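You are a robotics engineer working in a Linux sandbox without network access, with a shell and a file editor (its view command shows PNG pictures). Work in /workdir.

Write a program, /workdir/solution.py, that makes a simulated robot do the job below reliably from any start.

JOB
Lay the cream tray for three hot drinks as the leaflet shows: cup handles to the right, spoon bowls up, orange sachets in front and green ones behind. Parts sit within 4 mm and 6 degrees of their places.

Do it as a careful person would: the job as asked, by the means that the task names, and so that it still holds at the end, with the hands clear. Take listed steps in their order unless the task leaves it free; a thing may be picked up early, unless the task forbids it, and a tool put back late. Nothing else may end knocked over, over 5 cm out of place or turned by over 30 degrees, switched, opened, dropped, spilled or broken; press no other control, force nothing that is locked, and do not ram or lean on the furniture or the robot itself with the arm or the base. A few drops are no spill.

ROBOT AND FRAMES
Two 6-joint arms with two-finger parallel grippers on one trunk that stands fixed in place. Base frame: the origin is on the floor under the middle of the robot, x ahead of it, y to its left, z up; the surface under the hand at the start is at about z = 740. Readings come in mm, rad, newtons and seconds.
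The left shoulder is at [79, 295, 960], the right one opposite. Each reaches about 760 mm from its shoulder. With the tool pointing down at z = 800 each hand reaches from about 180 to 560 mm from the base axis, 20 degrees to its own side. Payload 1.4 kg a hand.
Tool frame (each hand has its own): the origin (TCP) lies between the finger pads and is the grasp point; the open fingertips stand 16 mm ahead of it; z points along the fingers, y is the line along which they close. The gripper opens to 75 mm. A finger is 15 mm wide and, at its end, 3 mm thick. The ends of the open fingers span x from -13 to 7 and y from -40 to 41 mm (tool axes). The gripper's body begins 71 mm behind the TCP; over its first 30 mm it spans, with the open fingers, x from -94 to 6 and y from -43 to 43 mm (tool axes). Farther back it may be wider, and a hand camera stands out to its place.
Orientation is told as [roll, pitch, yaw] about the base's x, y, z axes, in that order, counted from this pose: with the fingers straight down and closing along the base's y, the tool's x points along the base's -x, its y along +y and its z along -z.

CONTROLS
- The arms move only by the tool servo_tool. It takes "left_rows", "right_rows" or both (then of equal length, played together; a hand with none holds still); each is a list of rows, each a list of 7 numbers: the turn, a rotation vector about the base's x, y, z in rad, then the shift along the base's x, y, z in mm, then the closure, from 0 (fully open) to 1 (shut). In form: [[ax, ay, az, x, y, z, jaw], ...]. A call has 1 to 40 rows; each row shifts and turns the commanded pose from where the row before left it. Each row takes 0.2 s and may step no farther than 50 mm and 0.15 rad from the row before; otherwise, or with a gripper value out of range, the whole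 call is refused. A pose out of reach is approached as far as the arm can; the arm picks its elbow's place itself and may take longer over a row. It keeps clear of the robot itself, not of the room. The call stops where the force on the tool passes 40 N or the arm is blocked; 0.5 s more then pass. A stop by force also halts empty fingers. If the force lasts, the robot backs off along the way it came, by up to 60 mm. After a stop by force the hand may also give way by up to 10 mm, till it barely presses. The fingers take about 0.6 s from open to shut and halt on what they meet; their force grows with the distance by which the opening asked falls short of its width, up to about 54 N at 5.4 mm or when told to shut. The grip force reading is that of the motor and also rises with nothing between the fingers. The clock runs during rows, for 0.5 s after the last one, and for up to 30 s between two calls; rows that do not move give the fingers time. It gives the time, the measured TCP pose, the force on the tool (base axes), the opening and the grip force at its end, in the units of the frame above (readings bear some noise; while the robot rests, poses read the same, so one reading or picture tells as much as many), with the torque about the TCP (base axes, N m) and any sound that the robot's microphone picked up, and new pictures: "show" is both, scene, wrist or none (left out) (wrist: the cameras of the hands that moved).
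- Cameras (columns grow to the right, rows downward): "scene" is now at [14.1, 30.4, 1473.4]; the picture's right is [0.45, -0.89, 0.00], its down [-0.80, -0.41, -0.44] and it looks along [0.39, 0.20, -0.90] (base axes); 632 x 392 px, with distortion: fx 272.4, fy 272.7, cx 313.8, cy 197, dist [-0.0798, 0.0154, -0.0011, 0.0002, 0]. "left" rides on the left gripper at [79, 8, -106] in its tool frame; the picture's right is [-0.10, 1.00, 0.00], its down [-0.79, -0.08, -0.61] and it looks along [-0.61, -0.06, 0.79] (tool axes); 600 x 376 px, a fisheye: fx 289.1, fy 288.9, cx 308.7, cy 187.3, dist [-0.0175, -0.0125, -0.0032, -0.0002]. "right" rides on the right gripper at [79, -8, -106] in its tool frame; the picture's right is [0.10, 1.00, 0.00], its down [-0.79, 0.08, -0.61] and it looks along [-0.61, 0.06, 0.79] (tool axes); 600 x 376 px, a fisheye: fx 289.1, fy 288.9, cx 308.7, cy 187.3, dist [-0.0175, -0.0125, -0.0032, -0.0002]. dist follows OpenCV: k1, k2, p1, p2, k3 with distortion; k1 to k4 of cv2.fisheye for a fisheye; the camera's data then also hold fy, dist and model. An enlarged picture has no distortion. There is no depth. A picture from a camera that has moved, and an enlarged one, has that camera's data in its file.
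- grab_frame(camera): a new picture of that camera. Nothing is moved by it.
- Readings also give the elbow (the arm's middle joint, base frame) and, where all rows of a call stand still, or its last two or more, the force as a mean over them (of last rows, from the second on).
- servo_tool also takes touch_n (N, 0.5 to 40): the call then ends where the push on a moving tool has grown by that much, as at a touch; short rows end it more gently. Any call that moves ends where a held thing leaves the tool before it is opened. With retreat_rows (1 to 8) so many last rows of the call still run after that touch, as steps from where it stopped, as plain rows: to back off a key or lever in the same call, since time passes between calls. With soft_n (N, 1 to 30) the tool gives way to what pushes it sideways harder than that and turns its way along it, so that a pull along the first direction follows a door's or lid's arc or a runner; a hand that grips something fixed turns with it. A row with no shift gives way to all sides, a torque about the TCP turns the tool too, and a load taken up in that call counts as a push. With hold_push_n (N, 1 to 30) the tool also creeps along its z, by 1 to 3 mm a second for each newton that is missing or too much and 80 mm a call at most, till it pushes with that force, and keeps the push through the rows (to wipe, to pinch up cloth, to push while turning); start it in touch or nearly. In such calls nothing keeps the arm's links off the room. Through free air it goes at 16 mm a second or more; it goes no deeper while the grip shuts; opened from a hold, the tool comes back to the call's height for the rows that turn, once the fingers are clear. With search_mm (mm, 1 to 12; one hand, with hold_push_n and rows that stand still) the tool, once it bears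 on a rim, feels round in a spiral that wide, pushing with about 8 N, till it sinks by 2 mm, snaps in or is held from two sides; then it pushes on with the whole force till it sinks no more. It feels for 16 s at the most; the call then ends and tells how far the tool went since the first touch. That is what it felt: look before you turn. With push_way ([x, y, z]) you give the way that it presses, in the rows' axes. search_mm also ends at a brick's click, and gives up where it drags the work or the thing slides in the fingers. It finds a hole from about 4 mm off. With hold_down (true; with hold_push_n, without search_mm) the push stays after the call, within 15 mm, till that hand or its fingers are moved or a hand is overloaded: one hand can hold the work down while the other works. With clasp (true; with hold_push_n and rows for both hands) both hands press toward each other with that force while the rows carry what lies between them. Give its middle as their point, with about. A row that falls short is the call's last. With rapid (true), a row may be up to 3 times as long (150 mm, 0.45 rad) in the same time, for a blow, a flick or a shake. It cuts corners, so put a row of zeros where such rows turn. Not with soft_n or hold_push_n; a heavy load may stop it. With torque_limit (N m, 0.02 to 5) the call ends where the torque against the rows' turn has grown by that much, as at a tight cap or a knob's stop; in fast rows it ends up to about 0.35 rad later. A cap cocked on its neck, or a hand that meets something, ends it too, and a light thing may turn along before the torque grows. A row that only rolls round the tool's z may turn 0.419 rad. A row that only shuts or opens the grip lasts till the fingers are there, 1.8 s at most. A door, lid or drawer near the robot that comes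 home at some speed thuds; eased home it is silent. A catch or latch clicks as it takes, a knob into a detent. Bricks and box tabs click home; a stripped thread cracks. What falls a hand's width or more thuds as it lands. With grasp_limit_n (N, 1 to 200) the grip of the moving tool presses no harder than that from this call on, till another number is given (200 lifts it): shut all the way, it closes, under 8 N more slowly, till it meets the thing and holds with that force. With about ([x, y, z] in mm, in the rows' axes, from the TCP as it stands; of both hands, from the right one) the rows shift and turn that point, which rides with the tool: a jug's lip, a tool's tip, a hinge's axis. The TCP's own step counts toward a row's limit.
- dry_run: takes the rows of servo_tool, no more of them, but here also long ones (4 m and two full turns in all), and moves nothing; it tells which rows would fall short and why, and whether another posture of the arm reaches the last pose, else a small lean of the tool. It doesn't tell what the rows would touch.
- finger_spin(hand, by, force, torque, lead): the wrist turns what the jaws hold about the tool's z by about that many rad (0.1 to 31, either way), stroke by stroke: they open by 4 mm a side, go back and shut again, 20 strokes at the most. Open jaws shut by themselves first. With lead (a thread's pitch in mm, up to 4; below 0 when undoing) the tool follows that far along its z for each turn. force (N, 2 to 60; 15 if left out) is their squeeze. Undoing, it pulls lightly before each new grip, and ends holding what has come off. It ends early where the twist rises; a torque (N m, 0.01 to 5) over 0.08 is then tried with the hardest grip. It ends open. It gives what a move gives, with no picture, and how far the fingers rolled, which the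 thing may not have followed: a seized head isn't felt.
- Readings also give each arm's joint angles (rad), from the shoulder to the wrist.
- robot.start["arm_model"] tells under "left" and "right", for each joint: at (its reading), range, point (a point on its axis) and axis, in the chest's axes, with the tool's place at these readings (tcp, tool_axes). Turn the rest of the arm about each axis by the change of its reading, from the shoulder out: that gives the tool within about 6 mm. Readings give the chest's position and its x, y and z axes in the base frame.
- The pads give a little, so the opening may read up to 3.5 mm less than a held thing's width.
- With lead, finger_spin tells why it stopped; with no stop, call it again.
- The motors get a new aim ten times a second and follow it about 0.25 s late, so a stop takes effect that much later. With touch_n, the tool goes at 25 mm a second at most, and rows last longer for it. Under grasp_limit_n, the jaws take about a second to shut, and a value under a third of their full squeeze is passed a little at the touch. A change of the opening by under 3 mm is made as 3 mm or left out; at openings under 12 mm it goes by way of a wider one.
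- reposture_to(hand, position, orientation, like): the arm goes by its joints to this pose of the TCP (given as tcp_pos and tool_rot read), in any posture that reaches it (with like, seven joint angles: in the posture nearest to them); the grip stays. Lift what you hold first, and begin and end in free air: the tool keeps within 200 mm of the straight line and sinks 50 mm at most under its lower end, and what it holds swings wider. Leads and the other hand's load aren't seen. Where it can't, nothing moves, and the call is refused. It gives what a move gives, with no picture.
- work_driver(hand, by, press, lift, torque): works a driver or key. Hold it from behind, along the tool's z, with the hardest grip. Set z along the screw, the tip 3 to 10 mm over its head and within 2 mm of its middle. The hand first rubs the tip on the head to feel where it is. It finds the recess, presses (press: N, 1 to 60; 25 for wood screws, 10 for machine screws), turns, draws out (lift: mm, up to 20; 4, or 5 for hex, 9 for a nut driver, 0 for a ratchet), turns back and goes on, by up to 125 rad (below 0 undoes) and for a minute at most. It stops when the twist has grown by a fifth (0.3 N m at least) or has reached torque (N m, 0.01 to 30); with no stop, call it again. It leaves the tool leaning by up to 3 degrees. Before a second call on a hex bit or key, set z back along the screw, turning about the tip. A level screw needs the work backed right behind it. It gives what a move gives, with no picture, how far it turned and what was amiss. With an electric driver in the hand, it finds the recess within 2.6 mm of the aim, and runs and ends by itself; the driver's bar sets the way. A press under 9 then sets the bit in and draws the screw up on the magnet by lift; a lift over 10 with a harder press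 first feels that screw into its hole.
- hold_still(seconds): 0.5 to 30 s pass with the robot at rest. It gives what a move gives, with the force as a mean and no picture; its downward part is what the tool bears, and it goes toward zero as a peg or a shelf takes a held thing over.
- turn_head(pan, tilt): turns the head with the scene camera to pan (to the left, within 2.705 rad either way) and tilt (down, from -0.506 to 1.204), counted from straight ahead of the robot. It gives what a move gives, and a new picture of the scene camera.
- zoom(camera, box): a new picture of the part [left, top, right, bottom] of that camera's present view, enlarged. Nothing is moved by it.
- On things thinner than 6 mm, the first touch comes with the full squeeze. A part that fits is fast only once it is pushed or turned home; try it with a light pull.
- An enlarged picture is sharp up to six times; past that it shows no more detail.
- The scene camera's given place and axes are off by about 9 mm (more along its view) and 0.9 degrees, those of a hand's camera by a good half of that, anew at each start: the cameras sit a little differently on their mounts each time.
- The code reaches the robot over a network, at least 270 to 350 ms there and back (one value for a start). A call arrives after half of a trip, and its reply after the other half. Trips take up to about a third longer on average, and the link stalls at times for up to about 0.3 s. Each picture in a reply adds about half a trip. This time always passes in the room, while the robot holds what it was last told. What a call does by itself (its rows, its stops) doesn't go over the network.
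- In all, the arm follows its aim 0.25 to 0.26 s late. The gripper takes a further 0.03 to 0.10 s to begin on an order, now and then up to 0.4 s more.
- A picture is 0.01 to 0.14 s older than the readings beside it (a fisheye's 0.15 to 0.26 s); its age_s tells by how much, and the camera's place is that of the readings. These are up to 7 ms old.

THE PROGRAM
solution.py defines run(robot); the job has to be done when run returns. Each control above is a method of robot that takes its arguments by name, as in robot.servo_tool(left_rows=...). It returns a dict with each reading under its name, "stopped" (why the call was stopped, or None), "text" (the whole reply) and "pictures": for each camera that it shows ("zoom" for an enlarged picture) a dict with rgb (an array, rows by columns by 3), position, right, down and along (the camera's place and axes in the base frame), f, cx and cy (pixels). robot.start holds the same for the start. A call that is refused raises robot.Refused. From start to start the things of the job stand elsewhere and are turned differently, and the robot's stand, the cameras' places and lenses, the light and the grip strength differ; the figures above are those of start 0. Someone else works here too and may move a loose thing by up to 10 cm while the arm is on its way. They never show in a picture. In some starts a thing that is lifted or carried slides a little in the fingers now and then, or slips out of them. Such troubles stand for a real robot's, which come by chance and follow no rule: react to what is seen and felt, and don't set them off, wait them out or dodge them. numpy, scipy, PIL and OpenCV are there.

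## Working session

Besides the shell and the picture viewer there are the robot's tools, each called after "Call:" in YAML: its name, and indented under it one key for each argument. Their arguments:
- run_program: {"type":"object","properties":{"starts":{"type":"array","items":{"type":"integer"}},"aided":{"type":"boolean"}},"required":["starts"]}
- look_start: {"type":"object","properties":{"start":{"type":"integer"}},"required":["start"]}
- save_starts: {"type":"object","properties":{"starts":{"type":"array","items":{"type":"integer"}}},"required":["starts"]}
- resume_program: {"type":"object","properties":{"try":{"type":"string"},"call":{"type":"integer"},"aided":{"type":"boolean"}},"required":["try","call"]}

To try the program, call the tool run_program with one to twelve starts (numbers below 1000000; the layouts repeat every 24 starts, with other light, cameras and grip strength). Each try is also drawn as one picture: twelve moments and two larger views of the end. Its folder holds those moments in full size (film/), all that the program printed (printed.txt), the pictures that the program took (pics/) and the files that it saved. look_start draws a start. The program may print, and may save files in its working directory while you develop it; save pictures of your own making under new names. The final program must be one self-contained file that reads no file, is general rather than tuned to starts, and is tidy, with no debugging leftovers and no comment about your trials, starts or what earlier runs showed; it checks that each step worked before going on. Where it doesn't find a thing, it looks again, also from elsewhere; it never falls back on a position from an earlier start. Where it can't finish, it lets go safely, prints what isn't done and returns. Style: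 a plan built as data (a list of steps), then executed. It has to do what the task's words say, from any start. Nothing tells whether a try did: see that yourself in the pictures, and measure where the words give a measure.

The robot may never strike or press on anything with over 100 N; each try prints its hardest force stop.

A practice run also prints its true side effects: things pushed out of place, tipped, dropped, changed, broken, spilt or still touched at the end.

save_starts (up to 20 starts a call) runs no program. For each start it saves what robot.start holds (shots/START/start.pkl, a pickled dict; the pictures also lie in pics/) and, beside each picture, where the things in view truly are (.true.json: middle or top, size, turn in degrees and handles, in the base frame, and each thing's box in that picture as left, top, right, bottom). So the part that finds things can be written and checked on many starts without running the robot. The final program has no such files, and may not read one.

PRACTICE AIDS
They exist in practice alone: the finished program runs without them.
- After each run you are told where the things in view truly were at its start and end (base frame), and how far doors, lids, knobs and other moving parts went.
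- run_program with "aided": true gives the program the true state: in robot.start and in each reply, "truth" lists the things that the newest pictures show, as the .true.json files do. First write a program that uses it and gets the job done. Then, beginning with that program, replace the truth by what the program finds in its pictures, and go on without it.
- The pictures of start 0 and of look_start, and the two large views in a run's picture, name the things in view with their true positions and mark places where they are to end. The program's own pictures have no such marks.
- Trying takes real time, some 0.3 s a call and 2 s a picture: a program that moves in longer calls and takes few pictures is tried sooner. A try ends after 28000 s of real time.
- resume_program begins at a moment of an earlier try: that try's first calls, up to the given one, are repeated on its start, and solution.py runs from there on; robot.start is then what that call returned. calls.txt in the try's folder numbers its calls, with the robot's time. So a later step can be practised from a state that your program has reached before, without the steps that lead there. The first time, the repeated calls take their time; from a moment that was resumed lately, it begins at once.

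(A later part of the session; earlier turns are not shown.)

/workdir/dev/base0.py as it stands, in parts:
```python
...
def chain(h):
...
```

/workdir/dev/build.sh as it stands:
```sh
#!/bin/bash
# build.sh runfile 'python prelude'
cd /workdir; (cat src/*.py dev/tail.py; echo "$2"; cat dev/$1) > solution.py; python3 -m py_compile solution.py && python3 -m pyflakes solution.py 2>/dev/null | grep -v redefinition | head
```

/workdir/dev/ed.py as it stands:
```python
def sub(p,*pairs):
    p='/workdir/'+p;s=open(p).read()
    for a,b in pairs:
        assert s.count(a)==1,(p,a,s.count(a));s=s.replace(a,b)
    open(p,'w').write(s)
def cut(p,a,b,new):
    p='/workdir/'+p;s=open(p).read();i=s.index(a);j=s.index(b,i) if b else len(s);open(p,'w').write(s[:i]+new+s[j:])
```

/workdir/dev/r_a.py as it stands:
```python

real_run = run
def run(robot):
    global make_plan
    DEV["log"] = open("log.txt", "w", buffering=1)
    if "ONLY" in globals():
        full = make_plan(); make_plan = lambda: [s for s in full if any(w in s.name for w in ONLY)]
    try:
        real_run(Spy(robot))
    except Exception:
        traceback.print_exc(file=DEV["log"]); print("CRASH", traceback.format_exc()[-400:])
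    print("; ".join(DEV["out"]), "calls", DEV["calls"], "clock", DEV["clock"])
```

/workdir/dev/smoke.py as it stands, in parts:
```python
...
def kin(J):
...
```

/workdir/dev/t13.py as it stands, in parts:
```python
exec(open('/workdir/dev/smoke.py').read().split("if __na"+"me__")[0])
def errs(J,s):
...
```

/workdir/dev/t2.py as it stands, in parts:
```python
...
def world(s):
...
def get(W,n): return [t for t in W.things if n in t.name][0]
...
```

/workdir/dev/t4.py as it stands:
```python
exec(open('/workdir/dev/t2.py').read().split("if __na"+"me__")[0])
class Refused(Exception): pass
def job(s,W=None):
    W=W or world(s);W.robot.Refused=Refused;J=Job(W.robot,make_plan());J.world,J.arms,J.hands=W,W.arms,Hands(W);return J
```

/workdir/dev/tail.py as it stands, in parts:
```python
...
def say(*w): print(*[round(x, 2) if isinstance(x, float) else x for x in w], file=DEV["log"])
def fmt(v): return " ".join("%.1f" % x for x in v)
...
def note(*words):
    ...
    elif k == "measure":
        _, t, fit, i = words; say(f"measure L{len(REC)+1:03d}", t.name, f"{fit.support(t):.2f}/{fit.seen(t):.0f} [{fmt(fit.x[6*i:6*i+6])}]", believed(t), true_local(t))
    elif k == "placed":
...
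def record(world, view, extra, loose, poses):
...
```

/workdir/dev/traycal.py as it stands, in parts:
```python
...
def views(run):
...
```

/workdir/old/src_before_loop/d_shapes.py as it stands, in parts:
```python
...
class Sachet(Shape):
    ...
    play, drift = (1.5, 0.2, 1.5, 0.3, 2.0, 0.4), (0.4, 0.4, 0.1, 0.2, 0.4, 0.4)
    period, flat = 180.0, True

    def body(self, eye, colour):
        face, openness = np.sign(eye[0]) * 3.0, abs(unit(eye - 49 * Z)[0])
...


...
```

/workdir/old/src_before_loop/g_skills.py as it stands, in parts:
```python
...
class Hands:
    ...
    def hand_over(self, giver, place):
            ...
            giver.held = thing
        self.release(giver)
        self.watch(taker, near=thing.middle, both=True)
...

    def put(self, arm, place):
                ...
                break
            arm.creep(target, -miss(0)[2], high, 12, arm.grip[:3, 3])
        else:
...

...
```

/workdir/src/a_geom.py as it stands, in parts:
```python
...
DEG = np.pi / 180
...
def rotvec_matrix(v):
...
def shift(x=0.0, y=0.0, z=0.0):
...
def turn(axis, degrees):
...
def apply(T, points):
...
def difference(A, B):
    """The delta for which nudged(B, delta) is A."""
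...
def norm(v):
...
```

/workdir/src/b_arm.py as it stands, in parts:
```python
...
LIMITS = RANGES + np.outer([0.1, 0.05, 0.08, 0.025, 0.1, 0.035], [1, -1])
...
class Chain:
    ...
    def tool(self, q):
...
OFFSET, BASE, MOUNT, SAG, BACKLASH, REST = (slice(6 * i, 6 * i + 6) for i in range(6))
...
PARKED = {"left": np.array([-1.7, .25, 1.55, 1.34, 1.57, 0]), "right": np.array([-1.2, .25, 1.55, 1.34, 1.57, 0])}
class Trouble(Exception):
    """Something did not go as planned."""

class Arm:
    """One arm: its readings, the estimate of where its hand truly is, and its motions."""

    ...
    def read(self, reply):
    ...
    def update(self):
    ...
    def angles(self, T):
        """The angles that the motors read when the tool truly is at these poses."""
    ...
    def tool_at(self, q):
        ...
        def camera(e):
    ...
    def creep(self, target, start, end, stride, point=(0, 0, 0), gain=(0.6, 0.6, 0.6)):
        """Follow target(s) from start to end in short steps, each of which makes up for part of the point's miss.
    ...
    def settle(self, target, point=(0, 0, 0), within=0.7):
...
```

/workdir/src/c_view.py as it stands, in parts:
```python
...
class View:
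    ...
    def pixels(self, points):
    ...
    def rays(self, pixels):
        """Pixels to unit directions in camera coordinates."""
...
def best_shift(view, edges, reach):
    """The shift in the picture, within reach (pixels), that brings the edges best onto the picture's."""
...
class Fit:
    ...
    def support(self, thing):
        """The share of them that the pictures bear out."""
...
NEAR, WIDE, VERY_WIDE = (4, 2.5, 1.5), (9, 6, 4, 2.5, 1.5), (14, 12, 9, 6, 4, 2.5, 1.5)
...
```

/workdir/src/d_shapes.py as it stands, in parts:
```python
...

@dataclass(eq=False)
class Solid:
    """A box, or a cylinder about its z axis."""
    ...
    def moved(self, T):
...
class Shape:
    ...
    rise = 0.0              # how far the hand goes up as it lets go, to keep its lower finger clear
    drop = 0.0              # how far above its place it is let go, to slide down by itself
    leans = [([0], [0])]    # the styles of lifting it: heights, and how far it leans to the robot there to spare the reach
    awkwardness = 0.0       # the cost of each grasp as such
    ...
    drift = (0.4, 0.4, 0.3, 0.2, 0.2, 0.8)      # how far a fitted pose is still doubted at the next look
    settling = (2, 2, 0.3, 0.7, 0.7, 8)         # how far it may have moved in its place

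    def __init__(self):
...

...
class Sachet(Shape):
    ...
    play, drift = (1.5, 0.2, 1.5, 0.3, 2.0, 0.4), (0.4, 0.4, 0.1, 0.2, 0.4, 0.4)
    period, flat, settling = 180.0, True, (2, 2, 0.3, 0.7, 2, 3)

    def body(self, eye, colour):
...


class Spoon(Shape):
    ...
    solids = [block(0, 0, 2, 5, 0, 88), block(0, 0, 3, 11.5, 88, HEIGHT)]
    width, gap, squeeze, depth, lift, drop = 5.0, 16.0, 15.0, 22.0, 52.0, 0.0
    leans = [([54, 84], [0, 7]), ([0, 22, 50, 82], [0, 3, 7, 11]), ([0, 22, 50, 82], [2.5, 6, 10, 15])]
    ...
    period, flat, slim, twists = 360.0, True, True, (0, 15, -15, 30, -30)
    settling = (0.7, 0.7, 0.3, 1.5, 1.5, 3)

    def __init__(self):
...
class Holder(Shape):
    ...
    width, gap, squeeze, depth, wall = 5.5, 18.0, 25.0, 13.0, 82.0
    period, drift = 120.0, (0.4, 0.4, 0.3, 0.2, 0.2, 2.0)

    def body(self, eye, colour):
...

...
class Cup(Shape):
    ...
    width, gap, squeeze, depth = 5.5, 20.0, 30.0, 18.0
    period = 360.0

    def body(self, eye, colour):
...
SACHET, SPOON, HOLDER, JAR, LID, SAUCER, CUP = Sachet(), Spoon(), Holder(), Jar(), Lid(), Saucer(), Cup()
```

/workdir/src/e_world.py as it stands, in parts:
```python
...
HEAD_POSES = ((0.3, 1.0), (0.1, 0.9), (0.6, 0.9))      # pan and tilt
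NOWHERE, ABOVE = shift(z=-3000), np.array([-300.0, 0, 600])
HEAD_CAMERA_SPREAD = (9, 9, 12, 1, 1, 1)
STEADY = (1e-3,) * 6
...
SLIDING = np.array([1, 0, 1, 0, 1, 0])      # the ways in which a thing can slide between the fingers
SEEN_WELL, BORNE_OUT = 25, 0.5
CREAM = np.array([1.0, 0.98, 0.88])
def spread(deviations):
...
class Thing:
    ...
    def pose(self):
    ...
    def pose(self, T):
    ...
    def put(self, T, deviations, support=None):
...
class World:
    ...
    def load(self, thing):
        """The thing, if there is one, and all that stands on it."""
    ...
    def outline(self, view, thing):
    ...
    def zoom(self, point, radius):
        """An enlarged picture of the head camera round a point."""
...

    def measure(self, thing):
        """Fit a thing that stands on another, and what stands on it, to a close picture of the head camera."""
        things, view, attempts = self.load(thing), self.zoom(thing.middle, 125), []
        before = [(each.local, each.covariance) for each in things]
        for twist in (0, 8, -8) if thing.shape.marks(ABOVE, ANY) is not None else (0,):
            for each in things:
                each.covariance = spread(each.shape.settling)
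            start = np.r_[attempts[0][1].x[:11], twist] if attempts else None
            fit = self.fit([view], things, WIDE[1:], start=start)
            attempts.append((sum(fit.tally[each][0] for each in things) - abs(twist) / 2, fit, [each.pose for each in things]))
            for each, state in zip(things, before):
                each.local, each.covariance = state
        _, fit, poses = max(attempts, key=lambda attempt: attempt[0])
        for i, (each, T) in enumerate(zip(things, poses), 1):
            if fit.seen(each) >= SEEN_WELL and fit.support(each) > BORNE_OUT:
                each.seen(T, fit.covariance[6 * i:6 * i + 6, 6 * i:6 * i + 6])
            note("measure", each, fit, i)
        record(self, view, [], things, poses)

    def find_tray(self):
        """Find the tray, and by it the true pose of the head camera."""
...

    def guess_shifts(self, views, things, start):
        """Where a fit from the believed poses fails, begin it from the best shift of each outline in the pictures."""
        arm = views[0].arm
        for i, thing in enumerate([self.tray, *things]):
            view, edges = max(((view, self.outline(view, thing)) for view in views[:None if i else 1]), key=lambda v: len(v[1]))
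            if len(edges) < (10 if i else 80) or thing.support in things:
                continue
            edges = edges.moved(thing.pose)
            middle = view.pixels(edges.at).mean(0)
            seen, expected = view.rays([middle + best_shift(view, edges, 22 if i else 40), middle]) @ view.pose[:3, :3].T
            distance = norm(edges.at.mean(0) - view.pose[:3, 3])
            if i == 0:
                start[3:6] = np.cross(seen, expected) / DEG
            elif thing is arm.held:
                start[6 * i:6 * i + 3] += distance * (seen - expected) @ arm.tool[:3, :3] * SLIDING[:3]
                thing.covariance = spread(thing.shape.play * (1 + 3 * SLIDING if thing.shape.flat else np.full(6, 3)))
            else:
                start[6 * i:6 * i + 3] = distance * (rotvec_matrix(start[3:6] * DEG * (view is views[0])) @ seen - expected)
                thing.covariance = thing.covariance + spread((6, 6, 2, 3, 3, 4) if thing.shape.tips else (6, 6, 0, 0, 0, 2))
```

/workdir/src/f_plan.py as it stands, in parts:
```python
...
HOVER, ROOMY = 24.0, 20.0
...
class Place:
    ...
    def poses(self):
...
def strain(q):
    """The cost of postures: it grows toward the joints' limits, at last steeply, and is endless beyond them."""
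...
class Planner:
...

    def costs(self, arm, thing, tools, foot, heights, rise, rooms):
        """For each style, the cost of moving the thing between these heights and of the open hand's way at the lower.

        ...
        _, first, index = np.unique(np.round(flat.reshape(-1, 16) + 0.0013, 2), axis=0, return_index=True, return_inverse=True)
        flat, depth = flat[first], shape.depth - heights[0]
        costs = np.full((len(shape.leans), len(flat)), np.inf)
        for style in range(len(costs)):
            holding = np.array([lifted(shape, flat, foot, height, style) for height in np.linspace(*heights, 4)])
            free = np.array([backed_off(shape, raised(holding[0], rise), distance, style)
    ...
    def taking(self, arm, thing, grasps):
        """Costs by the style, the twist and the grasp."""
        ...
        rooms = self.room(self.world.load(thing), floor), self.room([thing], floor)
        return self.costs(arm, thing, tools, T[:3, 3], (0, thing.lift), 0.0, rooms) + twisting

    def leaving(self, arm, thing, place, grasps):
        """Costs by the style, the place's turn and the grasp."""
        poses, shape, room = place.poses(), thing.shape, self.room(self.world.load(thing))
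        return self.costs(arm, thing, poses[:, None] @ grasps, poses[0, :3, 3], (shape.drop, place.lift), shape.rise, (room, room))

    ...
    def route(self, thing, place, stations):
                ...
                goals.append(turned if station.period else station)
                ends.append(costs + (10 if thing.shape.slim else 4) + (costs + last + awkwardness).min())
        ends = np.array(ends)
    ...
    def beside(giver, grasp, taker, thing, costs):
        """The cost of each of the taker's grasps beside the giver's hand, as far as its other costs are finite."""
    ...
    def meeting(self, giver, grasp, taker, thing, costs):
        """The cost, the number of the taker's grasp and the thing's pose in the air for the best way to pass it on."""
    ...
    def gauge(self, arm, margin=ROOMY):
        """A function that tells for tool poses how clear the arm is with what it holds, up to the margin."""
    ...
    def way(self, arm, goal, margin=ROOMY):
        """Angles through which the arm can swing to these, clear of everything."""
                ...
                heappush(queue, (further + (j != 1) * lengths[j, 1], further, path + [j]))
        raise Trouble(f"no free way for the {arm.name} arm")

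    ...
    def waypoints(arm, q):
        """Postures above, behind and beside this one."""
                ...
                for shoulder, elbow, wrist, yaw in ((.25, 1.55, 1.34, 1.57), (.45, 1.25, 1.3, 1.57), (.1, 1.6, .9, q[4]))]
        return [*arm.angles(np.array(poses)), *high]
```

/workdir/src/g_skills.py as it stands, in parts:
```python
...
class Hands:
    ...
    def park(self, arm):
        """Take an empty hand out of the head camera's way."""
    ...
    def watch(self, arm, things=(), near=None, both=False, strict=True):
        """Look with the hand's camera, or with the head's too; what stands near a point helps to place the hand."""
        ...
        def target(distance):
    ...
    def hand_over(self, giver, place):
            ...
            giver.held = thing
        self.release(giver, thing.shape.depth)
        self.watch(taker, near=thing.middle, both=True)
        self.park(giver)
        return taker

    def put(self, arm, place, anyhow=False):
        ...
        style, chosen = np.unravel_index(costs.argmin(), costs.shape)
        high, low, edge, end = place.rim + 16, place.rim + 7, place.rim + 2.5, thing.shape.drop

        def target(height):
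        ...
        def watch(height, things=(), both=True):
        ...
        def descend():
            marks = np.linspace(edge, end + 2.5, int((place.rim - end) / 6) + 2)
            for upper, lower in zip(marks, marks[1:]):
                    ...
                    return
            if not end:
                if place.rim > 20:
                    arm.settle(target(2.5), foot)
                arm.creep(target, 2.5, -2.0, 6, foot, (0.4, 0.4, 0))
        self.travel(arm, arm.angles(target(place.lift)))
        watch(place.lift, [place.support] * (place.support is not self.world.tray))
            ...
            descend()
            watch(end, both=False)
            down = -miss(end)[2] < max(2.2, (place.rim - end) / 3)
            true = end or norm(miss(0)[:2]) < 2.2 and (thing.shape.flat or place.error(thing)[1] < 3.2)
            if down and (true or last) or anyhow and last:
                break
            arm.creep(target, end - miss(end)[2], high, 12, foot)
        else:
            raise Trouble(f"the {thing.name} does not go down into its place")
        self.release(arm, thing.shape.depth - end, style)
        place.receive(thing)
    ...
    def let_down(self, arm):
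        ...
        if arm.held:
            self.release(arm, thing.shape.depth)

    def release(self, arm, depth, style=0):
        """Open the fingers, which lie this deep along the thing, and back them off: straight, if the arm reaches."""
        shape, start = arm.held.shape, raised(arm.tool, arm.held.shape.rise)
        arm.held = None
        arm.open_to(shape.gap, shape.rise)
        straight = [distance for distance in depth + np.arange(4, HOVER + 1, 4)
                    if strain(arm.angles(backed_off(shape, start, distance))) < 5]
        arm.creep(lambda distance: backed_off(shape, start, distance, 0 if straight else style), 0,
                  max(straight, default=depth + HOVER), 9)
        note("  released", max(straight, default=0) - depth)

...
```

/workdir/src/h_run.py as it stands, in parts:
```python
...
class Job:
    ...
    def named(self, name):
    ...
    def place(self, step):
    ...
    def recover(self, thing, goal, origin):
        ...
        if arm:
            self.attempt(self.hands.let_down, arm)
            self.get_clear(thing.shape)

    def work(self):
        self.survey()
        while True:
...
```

```bash
cd /workdir; cat > dev/t15.py <<'EOF'
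exec(open('/workdir/dev/smoke.py').read().split("if __na"+"me__")[0])
def desc(g): return f"(h{apply(g,15.5*Z)[2]:.0f} close{'x' if abs(g[0,1])>.9 else 'y'} z{g[:3,2]})"
for s in map(int,sys.argv[1:]):
    J=job(s%24)
    for a in J.arms:
        e=a.errors;e[3]=-4.5*(s//24==1);e[6:9]=(a.chain.tool(a.q)-a.chain.tool(a.q+DEG*e[OFFSET]))[:3,3];e[10]=-.35;a.update()
    kin(J);P=J.hands.planner;W=J.world
    h=get(W,'holder');h.put(J.place(J.plan[6]).poses()[0],STEADY,W.tray)
    G=SPOON.grasps
    for sp in J.named('spoon'):
        f=P.taking(J.arms[1],sp,G).min((0,1));k=np.argsort(f)
        print('take',sp.pose[:2,3],'bowl',f[:38].min().round(1),'handle',[(round(f[38+i],1),desc(G[38+i])) for i in np.argsort(f[38:])[:3]])
    for st in J.plan[7:10]:
        l=P.leaving(J.arms[0],sp,J.place(st),G).min((0,1));print('leave',[(round(l[i],1),desc(G[i])) for i in np.argsort(l)[:3]])
        for sp in J.named('spoon'):
            f=P.taking(J.arms[1],sp,G).min((0,1));i=38+np.argmin(f[38:]);b=P.beside(J.arms[1],G[i],J.arms[0],sp,l)
            print('   beside',(l+b).min().round(1),'meeting',round(P.meeting(J.arms[1],G[i],J.arms[0],sp,l)[0],1),end='')
        print()
EOF
TRUE=1 python3 dev/t15.py 30 34
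```

```text
take [ 442.65 -262.55] bowl 0.0 handle [(np.float64(1.3), '(h60 closex z[-0.    0.64 -0.77])'), (np.float64(1.7), '(h52 closex z[-0.    0.64 -0.77])'), (np.float64(2.2), '(h60 closex z[-0.   -0.64 -0.77])')]
take [ 484.57 -262.48] bowl 0.1 handle [(np.float64(1.5), '(h60 closex z[-0.    0.64 -0.77])'), (np.float64(1.7), '(h52 closex z[-0.    0.64 -0.77])'), (np.float64(2.9), '(h61 closex z[-0.    0.77 -0.64])')]
take [ 526.61 -262.35] bowl 2.0 handle [(np.float64(1.9), '(h60 closex z[-0.    0.64 -0.77])'), (np.float64(2.2), '(h52 closex z[-0.    0.64 -0.77])'), (np.float64(2.9), '(h61 closex z[-0.    0.77 -0.64])')]
leave [(np.float64(0.8), '(h98 closex z[-0.    0.17 -0.98])'), (np.float64(1.0), '(h98 closex z[ 0.  0. -1.])'), (np.float64(1.0), '(h98 closex z[-0.    0.34 -0.94])')]
   beside inf meeting inf   beside inf meeting inf   beside inf meeting inf
leave [(np.float64(0.1), '(h98 closex z[ 0.    0.17 -0.98])'), (np.float64(0.3), '(h98 closex z[ 0.    0.34 -0.94])'), (np.float64(0.7), '(h99 closex z[ 0.    0.5  -0.87])')]
   beside inf meeting inf   beside inf meeting inf   beside inf meeting inf
leave [(np.float64(0.1), '(h98 closex z[ 0.   -0.17 -0.98])'), (np.float64(0.3), '(h98 closex z[ 0.   -0.34 -0.94])'), (np.float64(0.7), '(h99 closex z[ 0.   -0.5  -0.87])')]
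   beside 7.7 meeting 10.1   beside 7.7 meeting 10.1   beside 7.7 meeting 10.1
take [ 492.41 -262.6 ] bowl 0.3 handle [(np.float64(1.6), '(h60 closex z[-0.    0.64 -0.77])'), (np.float64(2.2), '(h52 closex z[-0.    0.64 -0.77])'), (np.float64(2.3), '(h60 closex z[-0.   -0.64 -0.77])')]
take [ 534.54 -262.45] bowl 2.1 handle [(np.float64(1.9), '(h60 closex z[-0.    0.64 -0.77])'), (np.float64(4.8), '(h52 closex z[-0.    0.64 -0.77])'), (np.float64(8.1), '(h69 closex z[-0.    0.77 -0.64])')]
take [ 576.63 -262.31] bowl 18.0 handle [(np.float64(2.0), '(h60 closex z[-0.    0.64 -0.77])'), (np.float64(5.1), '(h52 closex z[-0.    0.64 -0.77])'), (np.float64(9.0), '(h69 closex z[-0.    0.77 -0.64])')]
leave [(np.float64(4.1), '(h98 closex z[ 0.  0. -1.])'), (np.float64(4.2), '(h98 closex z[-0.    0.17 -0.98])'), (np.float64(4.3), '(h98 closex z[ 0.    0.17 -0.98])')]
   beside inf meeting inf   beside inf meeting inf   beside inf meeting inf
leave [(np.float64(0.3), '(h98 closex z[ 0.    0.34 -0.94])'), (np.float64(0.7), '(h99 closex z[ 0.    0.5  -0.87])'), (np.float64(1.0), '(h98 closex z[ 0.    0.17 -0.98])')]
   beside inf meeting inf   beside inf meeting inf   beside inf meeting inf
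leave [(np.float64(0.3), '(h98 closex z[ 0.   -0.34 -0.94])'), (np.float64(0.7), '(h99 closex z[ 0.   -0.5  -0.87])'), (np.float64(1.2), '(h98 closex z[ 0.   -0.17 -0.98])')]
   beside 7.3 meeting 9.7   beside 7.3 meeting 9.7   beside 7.3 meeting 9.7
```

```bash
cd /workdir; grep -n -B7 -A3 "TROUBLE" runs/028_start53/log.txt | cut -c1-190 | head -44; echo; grep -n -B6 -A1 "TROUBLE" runs/028_start70/log.txt | cut -c1-190; grep -E "FOUND|MOVED" runs/028_start70/log.txt; grep -n -B4 -A3 "holder is not where" runs/028_start42/log.txt | tail -9 | cut -c1-190
```

```text
144-doubts
145-===== spoon 1 call 338 clock 627.3 cpu 52
146-route spoon 9.8 left True False
147-L060 c341 cam[-0.6 -0.3 0.1 -0.0 0.0 -0.0] sspo 0.99/91 [0.2 -0.2 0.0 -0.0 0.2 1.8] ssta 0.98/114 [0.1 -0.1 -0.2 -0.0 0.0 0.0] tray 1.00/28
148-L061 c343 cam[0.3 0.1 -0.1 0.0 -0.0 0.0] sspo 0.96/52 [-0.2 0.0 -0.0 -0.0 -0.1 -0.1] ssta 0.92/53 [-0.3 -0.0 0.1 -0.0 -0.0 -0.0] tray 0.00/0
149-  approach [-2.1  0.9  0.3 -0.2  0.8  1.1]
150-L062! c354 cam[0.2 0.4 -0.8 0.0 0.1 0.0] sspo 0.13/52 [-0.3 0.0 -0.0 -0.1 -0.9 1.2] ssta 0.89/46 [-0.4 -0.2 0.1 -0.0 -0.0 0.0] tray 0.00/0
151:TROUBLE Trouble('the spoon is not where it should be') call 354 carry_out:2310 pick:1988 approach:1968 watch:1950
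152-doubts sspo 0.60/21
153-===== spoon 2 call 364 clock 684.2 cpu 56
154-route spoon 11.6 right True True
155-L063! c367 cam[-0.2 0.8 0.3 0.1 0.1 0.0] sspo 0.36/55 [-0.2 -0.5 -0.0 0.6 -0.5 -0.0] ssta 0.97/121 [-0.1 -0.1 -0.1 0.0 -0.0 -0.1] tray 1.00/28
156:TROUBLE Trouble('the spoon is not where it should be') call 367 carry_out:2310 pick:1988 approach:1961 watch:1950
157-doubts
158-===== spoon 3 call 377 clock 711.1 cpu 61
159-route spoon 12.0 left True False
160-L064! c380 cam[-1.0 -0.5 0.2 -0.1 0.1 -0.0] sspo 0.34/90 [-0.3 -0.5 -0.0 0.8 -1.1 1.0] ssta 0.95/122 [0.0 -0.1 -0.2 0.0 -0.0 0.1] tray 1.00/28
161:TROUBLE Trouble('the spoon is not where it should be') call 380 carry_out:2310 pick:1988 approach:1961 watch:1950
162-doubts sspo 0.60/21
163-===== spoon 4 call 390 clock 745.7 cpu 65
164-route spoon 14.6 right True True
165-L065! c393 cam[-0.2 0.5 0.2 0.1 0.1 0.0] sspo 0.29/55 [-0.2 -0.6 -0.0 0.5 -0.6 -0.2] ssta 0.98/121 [-0.1 -0.1 -0.0 0.0 -0.0 -0.1] tray 1.00/28
166:TROUBLE Trouble('the spoon is not where it should be') call 393 carry_out:2310 pick:1988 approach:1961 watch:1950
167-doubts
168-===== spoon 5 call 403 clock 773.4 cpu 71
169-route spoon 14.2 right True True

26-  approach [ 1.0 -0.9  0.0 -0.1 -0.2  0.5]
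27-L013 c61 cam[-0.1 -0.0 0.1 -0.0 -0.0 0.0] hhol 0.69/113 [0.0 -0.1 -0.2 0.0 -0.0 -0.2] tray 0.00/0
28-  at [ 0.2  0.1  1.2 -0.1 -0.1  0.3] [-0.5 -0.7  0.8]
29-  width 3.6
30-L014 c67 cam[-0.1 -0.1 -0.7 -0.0 0.0 -0.0] hhol 0.75/103 [-0.6 -0.1 0.9 0.3 -1.0 0.3] tray 0.00/0
31-  put cost 2.01 [2.0]
32:TROUBLE Trouble('the holder slipped from the left hand') call 68 carry_out:2312 put:2062 travel:1896 swing:351 follow:346 play_rows:324 check_grip:310
33-doubts gcup 0.57/129
--
40-L015! c85 cam[-0.5 0.2 -0.1 0.0 0.0 -0.1] hhol 0.57/235 [0.1 0.3 0.5 0.2 -0.0 -0.4] tray 0.92/245
41-L016! c87 cam[0.1 0.1 -0.1 0.0 -0.0 0.0] hhol 0.58/109 [8.6 -2.1 0.2 -1.9 2.3 2.4] tray 0.82/56
42-  approach [13.1  1.3 -0.3 -2.2  2.3  1.8]
43-L017! c94 cam[-0.1 -0.1 -0.0 0.0 0.0 0.0] hhol 0.48/115 [7.0 -1.5 0.7 -0.7 -0.9 0.8] tray 0.64/42
44-  at [-0.2 -0.8  0.4 -2.7  2.5  2.9] [-4.2 -0.7  0.4]
45-  width 0.0
46:TROUBLE Trouble('the left hand did not get the holder') call 96 carry_out:2310 pick:1990 take:1977
47-doubts gcup 0.57/129 hhol 0.20/132 hhol 0.18/132
FOUND holder True [607.9 428.8 747.4] 25.56 [588.9 378.0 785.7]
MOVED holder 0.18
FOUND holder True [617.3 456.6 747.4] 10.74 [623.5 425.6 748.8]
--
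105-  released 24.0
106-L044 c245 cam[-0.2 0.0 -0.1 0.0 0.0 -0.0] sspo 0.93/55 [0.0 0.1 -0.2 -0.1 0.6 0.5] tray 0.98/496
107-  put cost 2.57 [2.6 inf inf]
108-L045! c249 cam[-0.3 0.3 -0.4 0.0 0.1 -0.1] hhol 0.40/75 [-0.1 0.1 0.0 0.0 0.0 -0.2] sspo 0.93/27 [-0.5 0.1 -0.2 -0.0 -0.7 0.4] tray 0.90/395
109:TROUBLE Trouble('the holder is not where it should be') call 249 carry_out:2312 put:2063 watch:2038 watch:1950
110-doubts rsau 0.00/0 gsau 0.14/6 bsau 0.32/9 sspo 0.00/0
111-  put cost 2.57 [2.6 inf inf]
112-L046! c261 cam[-0.1 0.3 -0.2 0.1 0.1 -0.1] hhol 0.46/79 [-0.3 0.1 0.0 0.0 0.0 1.0] sspo 0.93/27 [-0.5 0.1 -0.1 -0.0 -0.8 0.3] tray 0.90/394
```

```bash
cd /workdir; python3 dev/mm.py 3 028_start53:061a:250,150,700,560 :062a :064a::0.5 ; sed -n 338,356p runs/028_start53/calls.txt | cut -c1-200 | head -20; python3 - <<'EOF'
import numpy as np
np.set_printoptions(precision=2,suppress=True,linewidth=200)
F=np.load('/workdir/runs/028_start53/forces.npy');print(F[(F[:,0]>340)&(F[:,0]<356)][:,[0,2,3,5,6,7,8,9,10,11]])
EOF
```

```text
338 629.1 s zoom
339 640.8 s servo_tool
340 641.1 s zoom
341 642.4 s servo_tool
342 644.9 s servo_tool
343 646.0 s servo_tool
344 648.2 s servo_tool
345 649.8 s servo_tool
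346 651.5 s servo_tool
347 653.0 s servo_tool
348 654.5 s servo_tool
349 655.8 s servo_tool
350 657.4 s servo_tool
351 659.3 s servo_tool
352 661.2 s servo_tool
353 663.1 s servo_tool
354 664.2 s servo_tool
355 666.1 s servo_tool
356 667.8 s servo_tool
[[341.     0.77   0.87   1.09   0.38   1.12  -0.64  -2.1    1.7    0.6 ]
 [342.     0.78   0.92   1.04   0.37   1.12  -0.63  -1.7    1.7    0.3 ]
 [343.     0.78   0.92   1.04   0.37   1.12  -0.62  -1.8    2.6    0.3 ]
 [344.     0.79   0.93   1.03   0.36   1.12  -0.61  -1.4    2.7   -1.1 ]
 [345.     0.79   0.96   0.99   0.36   1.12  -0.6   -1.3    1.8    0.  ]
 [346.     0.79   0.96   1.01   0.36   1.12  -0.6    1.2   -2.5    0.3 ]
 [347.     0.79   0.96   1.01   0.36   1.12  -0.6    1.9   -1.8   -0.5 ]
 [348.     0.79   0.96   1.     0.36   1.12  -0.6    0.4   -0.7   -1.6 ]
 [349.     0.79   0.95   1.     0.36   1.12  -0.6    2.9   -2.9   -0.5 ]
 [350.     0.8    0.97   0.97   0.38   1.12  -0.59  -2.5    3.5    0.2 ]
 [351.     0.8    1.     0.94   0.39   1.11  -0.57  -3.6    3.2    0.8 ]
 [352.     0.8    1.04   0.87   0.41   1.1   -0.56  -3.4    3.5   -0.2 ]
 [353.     0.8    1.09   0.8    0.46   1.09  -0.55   0.2   -1.3   -0.6 ]
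 [354.     0.8    1.09   0.81   0.46   1.09  -0.55  -0.9    0.5   -0.4 ]
 [355.     0.8    1.09   0.81   0.46   1.09  -0.55  -0.9    0.6   -0.5 ]]
```

View /workdir/m.png

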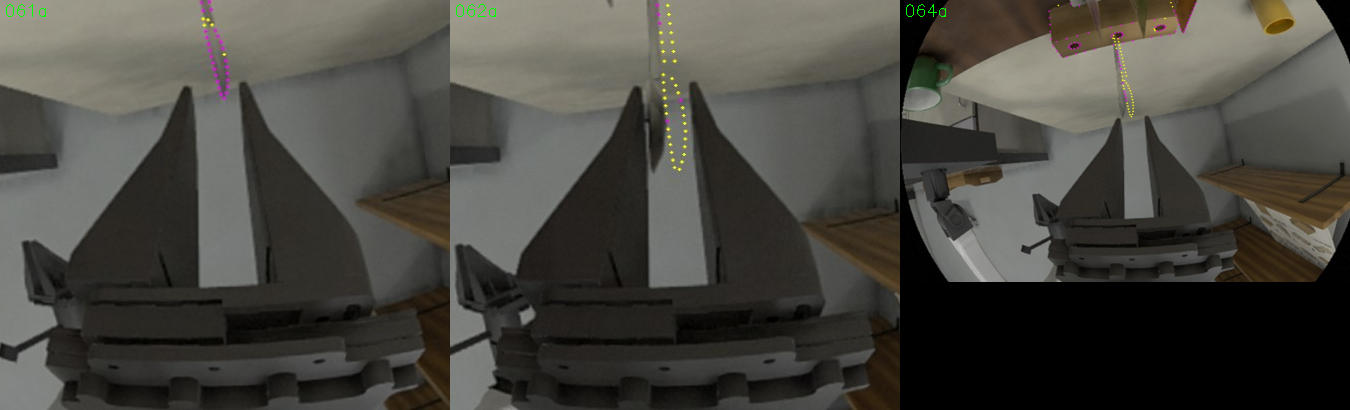

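```bash
cd /workdir; python3 dev/mm.py 2 028_start42:045a:150,0,750,400 :045b:200,150,800,550; cat > dev/t16.py <<'EOF'
exec(open('/workdir/dev/t4.py').read())
W=load('028_start28/end.pkl');J=job(0,W);P=J.hands.planner;h=get(W,'holder');a=W.arms[0]
print(h.pose[:3,3],a.errors[:12])
G=HOLDER.grasps;T=h.pose@G;q=a.angles(T);sl=np.minimum(q-LIMITS[:,0],LIMITS[:,1]-q).min(1)
miss=np.array([norm(difference(a.tool_at(x),t)[:3]) for x,t in zip(q,T)])
for i in np.argsort(miss-sl*100)[:6]: print(miss[i].round(1),sl[i].round(2),np.round(q[i]*100),T[i,:3,2].round(2)*100,T[i,:3,3])
for s in range(24):
    W=world(s);print(s,*[f"{t.name[0]}{t.name.split()[-1][:3]} {t.pose[0,3]:.0f},{t.pose[1,3]:.0f}" for t in W.things if t.shape in (JAR,LID)][:4]) if s in (0,7,13) else None
EOF
TRUE=1 python3 dev/t16.py
```

```text
[806.18 466.33 742.19] [ 0.62  0.01  0.1  -1.11  2.8  -0.    8.46 -1.73  1.83  0.11 -0.48 -0.38]
8.5 -0.09 [-23. 150.  47.  -4. 138.  -5.] [ 94.   5. -34.] [806.09 433.36 816.6 ]
9.7 -0.09 [-27. 150.  47.  -4. 158.   2.] [ 89.  29. -34.] [794.06 496.98 816.6 ]
10.3 -0.09 [-21. 149.  47.  -2. 188.  14.] [ 79.  51. -34.] [786.54 492.8  816.6 ]
12.8 -0.09 [-29. 149.  47.   0. 107. -18.] [ 92. -19. -34.] [797.56 434.51 816.6 ]
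17.4 -0.09 [-17. 150.  47.  -4. 168.   6.] [ 89.  29. -34.] [814.62 434.46 816.6 ]
22.2 -0.09 [-33. 150.  47.  -3. 128.  -9.] [ 94.   5. -34.] [802.41 499.07 816.6 ]
0 yjar 415,-260 wjar 258,719 ylid 217,92 wlid 226,384
7 yjar 321,-180 wjar 235,695 ylid 197,168 wlid 232,353
13 yjar 555,-406 wjar 279,558 ylid 259,-54 wlid 290,75
```

View /workdir/m.png

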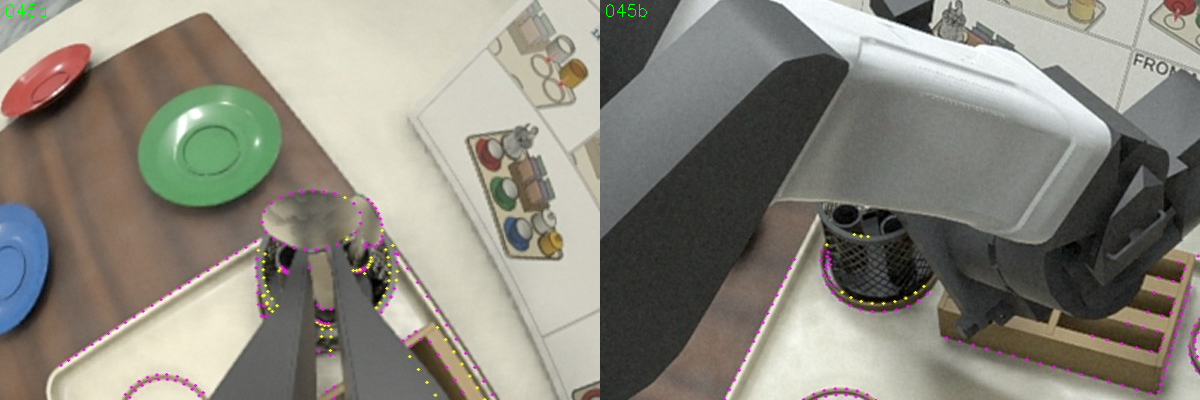

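```bash
cd /workdir; grep -B14 -m1 "no free way" runs/028_start42/log.txt | cut -c1-150 | grep -v "^L0"; cat > dev/t16.py <<'EOF'
exec(open('/workdir/dev/t4.py').read())
W=load('028_start42/end.pkl');J=job(0,W);P=J.hands.planner
F=np.load('/workdir/runs/028_start42/forces.npy')
for c in (449,460,472):
  for a,l in zip(W.arms,(1,0)):
    r=F[(F[:,0]<=c)&(F[:,1]==l)][-1];a.q=np.delete(r[2:9],2);a.reading=a.chain.tool(a.q);a.width=(4,16)[1-l];a.update();print(a.name,a.q*57.3,a.tool[:3,3],a.tool[:3,2]*100)
  a=W.arms[1];g=P.gauge(a);print('gap',g(a.tool[None]),[g((a.tool@shift(z=-d))[None])[0].round() for d in (10,20,30,40,60,90)],[strain(a.angles(a.tool@shift(z=-d))).round() for d in (0,10,20,30,40,60,90)])
  n=np.array(P.waypoints(a,a.q));print(strain(n),g(a.tool_at(n)))
  print('parked',g(a.tool_at(PARKED['right'][None])))
EOF
python3 dev/t16.py
```

```text
  at [ 0.3 -0.4  0.6 -0.0 -0.4 -1.3] [ 0.1  0.0 -0.8]
  width 4.8
  meeting 8.51
  approach [-1.3 -1.4 -0.4 -0.1  0.1 -0.2]
  at [ 0.1 -0.1  1.5 -0.1 -0.0 -0.1] [-1.2  0.1 -0.8]
  width 7.0
  released 24.0
TROUBLE Trouble('no free way for the right arm') call 449 carry_out:2311 hand_over:2017 park:1901 travel:1896 way:1867
left [34.21 24.98 89.1  63.89 79.3  91.68] [337.83  22.   924.75] [-10.44 -17.17 -97.96]
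right [ 76.09  -5.9  136.2    3.32 129.78 -79.82] [282.14 -17.08 974.33] [ 76.64  33.15 -55.01]
gap [20.] [np.float64(20.0), np.float64(20.0), np.float64(20.0), np.float64(12.0), np.float64(-5.0), np.float64(-30.0)] [np.float64(0.0), np.float64(0.0), np.float64(0.0), np.float64(0.0), np.float64(0.0), np.float64(0.0), np.float64(0.0)]
[0.   0.   0.   0.   0.02 0.05 0.09 0.28 0.   0.05 0.06 0.23 0.06 0.   0.   0.06 0.   0.   0.06 0.   0.  ] [ 17.9    2.54 -13.5   17.82  20.    17.5    9.19  -0.62  13.32  17.5   12.27 -30.07 -28.29 -33.5  -12.77   5.03   0.71  17.68 -83.68 -80.42 -77.35]
parked [20.]
left [34.21 23.89 79.93 74.09 79.3  91.68] [337.55  21.94 971.72] [-10.36 -17.23 -97.96]
right [ 81.31 -11.17 135.4   13.01 133.39 -74.83] [255.94 -28.99 992.95] [ 76.88  33.12 -54.71]
gap [16.84] [np.float64(8.0), np.float64(-0.0), np.float64(-9.0), np.float64(-17.0), np.float64(-34.0), np.float64(-57.0)] [np.float64(0.0), np.float64(0.0), np.float64(0.0), np.float64(0.0), np.float64(0.0), np.float64(0.0), np.float64(0.0)]
[0.05 0.05 0.05 0.05 0.11 0.16 0.23 9.83 0.01 0.16 0.18 0.4  0.06 0.   0.05 0.06 0.   0.05 0.06 0.   0.05] [  16.84   16.84   10.55   13.8     1.13   -6.47  -11.21   -7.56    9.97   -6.47  -17.22  -56.9     3.48  -19.76  -30.28    4.22    6.6    12.72 -101.97 -108.5   -98.05]
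parked [20.]
left [33.98 24.7  68.19 84.69 79.19 91.68] [ 338.62   22.46 1018.31] [ -9.92 -17.76 -97.91]
right [ 81.31 -11.17 135.29  13.12 133.51 -74.72] [256.08 -29.08 993.59] [ 77.    33.01 -54.6 ]
gap [16.85] [np.float64(8.0), np.float64(-0.0), np.float64(-9.0), np.float64(-17.0), np.float64(-34.0), np.float64(-57.0)] [np.float64(0.0), np.float64(0.0), np.float64(0.0), np.float64(0.0), np.float64(0.0), np.float64(0.0), np.float64(0.0)]
[ 0.06  0.06  0.05  0.05  0.11  0.17  0.24 10.74  0.01  0.17  0.18  0.41  0.06  0.    0.06  0.06  0.    0.06  0.06  0.    0.06] [  16.85   16.85   16.85    8.91    1.09   -6.56  -11.34   -7.78   17.61   -6.55  -17.3   -57.16   -3.68  -12.15  -40.25    4.22    5.81   12.72 -101.97 -108.5   -98.05]
parked [20.]
```

```bash
cd /workdir/dev; cat > e.py <<'EOF'
from ed import *
sub('src/f_plan.py', ("(10 if thing.shape.slim else 4)", "5"),
 ("        return [*arm.angles(np.array(poses)), *high]", "        return [*arm.angles(np.array(poses)), *high, *(np.r_[q[0] + swerve, q[1:]] for swerve in (-0.7, -0.3, 0.3))]"),
 ("(0, thing.lift), 0.0, rooms)", "thing.lift, 0.0, rooms)"), ("(shape.drop, place.lift), shape.rise", "place.lift, shape.rise"),
 ("tools, foot, heights, rise, rooms):", "tools, foot, lift, rise, rooms):"),
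 ("the cost of moving the thing between these heights and of the open hand's way at the lower.", "the cost of lifting the thing so high and of the open hand's way to or from it."),
 ("flat[first], shape.depth - heights[0]", "flat[first], shape.depth"), ("np.linspace(*heights, 4)", "np.linspace(0, lift, 4)"))
sub('src/d_shapes.py', ("    drop = 0.0              # how far above its place it is let go, to slide down by itself\n", ""),
 ("width, gap, squeeze, depth, lift, drop = 5.0, 16.0, 15.0, 22.0, 52.0, 0.0", "width, gap, squeeze, depth, lift = 5.0, 16.0, 15.0, 22.0, 52.0"),
 ("    settling = (2, 2, 0.3, 0.7, 0.7, 8)         # how far it may have moved in its place\n",
  "    settling = (2, 2, 0.3, 0.7, 0.7, 8)         # how far it may have moved in its place\n"
  "    wobbles = []            # the turns there, if any, that a fit would not find by itself\n"),
 ("    period, flat, settling = 180.0, True, (2, 2, 0.3, 0.7, 2, 3)\n", "    period, flat = 180.0, True\n    settling, wobbles = (2, 2, 0.3, 0.7, 2, 3), [turn(Y, 4), turn(Y, -4)]\n"),
 ("    settling = (0.7, 0.7, 0.3, 1.5, 1.5, 3)\n", "    settling = (0.7, 0.7, 0.3, 2, 2, 4)\n    wobbles = [turn(axis, 3.5) for axis in (X, -X, Y, -Y)] + [turn(Z, yaw) for yaw in (15, -15, 30, -30, 50, -50, 80, -80)]\n"),
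 ("    period, drift = 120.0, (0.4, 0.4, 0.3, 0.2, 0.2, 2.0)\n", "    period, drift, wobbles = 120.0, (0.4, 0.4, 0.3, 0.2, 0.2, 2.0), [turn(Z, 8), turn(Z, -8)]\n"),
 ("    period = 360.0\n", "    period, wobbles = 360.0, [turn(Z, 8), turn(Z, -8)]\n"))
cut('src/e_world.py', "    def measure(self, thing):", "    def find_tray", '''    def measure(self, thing):
        """Fit a thing that stands in its place, and what stands on it, to a close picture of the head camera."""
        view = self.zoom(thing.middle, 125)
        for each in self.load(thing):
            before, attempts = (each.local, each.covariance), []
            for wobble in [np.eye(4), *each.shape.wobbles]:
                each.local, each.covariance = before[0] @ wobble, spread(each.shape.settling)
                fit = self.fit([view], [each], WIDE[1:])
                attempts.append((fit.support(each) - 2 * bool(attempts) / max(fit.seen(each), 1), fit, each.pose))
            _, fit, T = max(attempts, key=lambda attempt: attempt[0])
            each.local, each.covariance = before
            if fit.seen(each) >= SEEN_IN_PART and fit.support(each) > BORNE_OUT:
                each.seen(T, fit.covariance[6:, 6:])
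            note("measure", each, fit, attempts)
        record(self, view, [], self.load(thing), [each.pose for each in self.load(thing)])

''')
cut('src/e_world.py', "    def guess_shifts(self", None, '''    def guess_shifts(self, views, things, start):
        """Where a fit from the believed poses fails, begin it from the best shift of each outline in the pictures."""
        arm, moves = views[0].arm, {}
        for i, thing in sorted(enumerate([self.tray, *things]), key=lambda entry: entry[1].level):
            view, edges = max(((view, self.outline(view, thing)) for view in views[:None if i else 1]), key=lambda v: len(v[1]))
            if len(edges) < (10 if i else 80):
                continue
            edges = edges.moved(thing.pose)
            middle, centre = view.pixels(edges.at).mean(0), edges.at.mean(0)
            seen, expected = view.rays([middle + best_shift(view, edges, 22 if i else 40), middle]) @ view.pose[:3, :3].T
            seen = rotvec_matrix(start[3:6] * DEG * (view is views[0])) @ seen
            move = norm(centre - view.pose[:3, 3]) * (seen - expected) - moves.get(thing.support, 0)
            if i == 0:
                start[3:6] = np.cross(seen, expected) / DEG
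            elif thing is arm.held:
                start[6 * i:6 * i + 3] += move @ arm.tool[:3, :3] * SLIDING[:3]
                thing.covariance = spread(thing.shape.play * (1 + 3 * SLIDING if thing.shape.flat else np.full(6, 3)))
            elif thing.shape.flat and thing.support:
                start[6 * i + 3:6 * i + 6] = np.clip(np.cross(Z, move) / max(centre[2] - thing.pose[2, 3], 40) / DEG, -8, 8)
                thing.covariance = thing.covariance + 4 * spread(thing.shape.settling)
            else:
                start[6 * i:6 * i + 3] = moves[thing] = move
                thing.covariance = thing.covariance + spread((6, 6, 2, 3, 3, 4) if thing.shape.tips else (6, 6, 0, 0, 0, 2))
''')
sub('src/e_world.py', ("NOWHERE, ABOVE = shift(z=-3000), np.array([-300.0, 0, 600])", "NOWHERE = shift(z=-3000)"),
 ("SEEN_WELL, BORNE_OUT = 25, 0.5", "SEEN_WELL, SEEN_IN_PART, BORNE_OUT = 25, 18, 0.5"))
sub('src/g_skills.py',
 ("high, low, edge, end = place.rim + 16, place.rim + 7, place.rim + 2.5, thing.shape.drop", "high, low, edge = place.rim + 16, place.rim + 7, place.rim + 2.5"),
 ("np.linspace(edge, end + 2.5, int((place.rim - end) / 6) + 2)", "np.linspace(edge, 2.5, int(place.rim / 6) + 2)"),
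 ('''            if not end:
                if place.rim > 20:
                    arm.settle(target(2.5), foot)
                arm.creep(target, 2.5, -2.0, 6, foot, (0.4, 0.4, 0))
''', '''            if place.rim > 20:
                arm.settle(target(2.5), foot)
            arm.creep(target, 2.5, -2.0, 6, foot, (0.4, 0.4, 0))
'''),
 ("watch(end, both=False)", "watch(0, both=False)"),
 ("-miss(end)[2] < max(2.2, (place.rim - end) / 3)", "-miss(0)[2] < max(2.2, place.rim / 3)"),
 ("true = end or norm(", "true = norm("), ("end - miss(end)[2], high", "-miss(0)[2], high"), ("thing.shape.depth - end, style)", "style)"),
 ("            self.release(arm, thing.shape.depth)", "            self.release(arm)"), ("self.release(giver, thing.shape.depth)", "self.release(giver)"),
 ('''    def release(self, arm, depth, style=0):
        """Open the fingers, which lie this deep along the thing, and back them off: straight, if the arm reaches."""
''', '''    def release(self, arm, style=0):
        """Open the fingers and back them off: straight, if the arm reaches."""
'''), ("for distance in depth + np.arange", "for distance in shape.depth + np.arange"), ("default=depth + HOVER", "default=shape.depth + HOVER"), ("default=0) - depth)", "default=0) - shape.depth)"))
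sub('src/h_run.py', ('''            self.attempt(self.hands.let_down, arm)
            self.get_clear(thing.shape)
''', '''            self.attempt(self.hands.let_down, arm)
            self.get_clear(thing.shape)
        if thing.support:
            self.measure(thing)
'''))
sub('dev/tail.py', ('''_, t, fit, i = words; say(''', '''_, t, fit, att = words; i = 1; say('''), ('''[{fmt(fit.x[6*i:6*i+6])}]"''', '''#{[a[1] for a in att].index(fit)} {att[0][0]:.2f}"'''))
sub('src/c_view.py', ("@dataclass\nclass Fit:", "@dataclass(eq=False)\nclass Fit:"))
EOF
python3 e.py; cd ..; cat >> dev/t16.py <<'EOF'
  try: print(P.way(a,PARKED['right'])*57)
  except Trouble as e: print(e)
EOF
python3 dev/t16.py | grep -A4 parked | cut -c1-100;  dev/build.sh r_a.py ''; TRUE=1 python3 dev/smoke.py 26
```

```text
parked [20.]
no free way for the right arm
left [34.21 23.89 79.93 74.09 79.3  91.68] [337.55  21.94 971.72] [-10.36 -17.23 -97.96]
right [ 81.31 -11.17 135.4   13.01 133.39 -74.83] [255.94 -28.99 992.95] [ 76.88  33.12 -54.71]
gap [16.84] [np.float64(8.0), np.float64(-0.0), np.float64(-9.0), np.float64(-17.0), np.float64(-34.
--
parked [20.]
no free way for the right arm
left [33.98 24.7  68.19 84.69 79.19 91.68] [ 338.62   22.46 1018.31] [ -9.92 -17.76 -97.91]
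right [ 81.31 -11.17 135.29  13.12 133.51 -74.72] [256.08 -29.08 993.59] [ 77.    33.01 -54.6 ]
gap [16.85] [np.float64(8.0), np.float64(-0.0), np.float64(-9.0), np.float64(-17.0), np.float64(-34.
--
parked [20.]
no free way for the right arm
26 2 [420 220] 818 [0.73 1.44] sspo12l> sspo16l> rsau11l
```

```bash
cd /workdir/dev; cat > e.py <<'EOF'
from ed import *
sub('src/f_plan.py', (", *high, *(np.r_[q[0] + swerve, q[1:]] for swerve in (-0.7, -0.3, 0.3))]", ", *high]"))
sub('src/g_skills.py', ("        self.park(giver)\n", "        with suppress(NoWay):       # if the taker is in the way, the giver waits where it is\n            self.park(giver)\n"))
sub('src/f_plan.py', ('raise Trouble(f"no free way', 'raise NoWay(f"no free way'))
sub('src/b_arm.py', ('''class Arm:
''', '''class NoWay(Trouble):
    """An arm cannot get to where it should."""


class Arm:
'''))
EOF
python3 e.py; cd ..; dev/build.sh r_a.py ''
```

```text
(no output)
```

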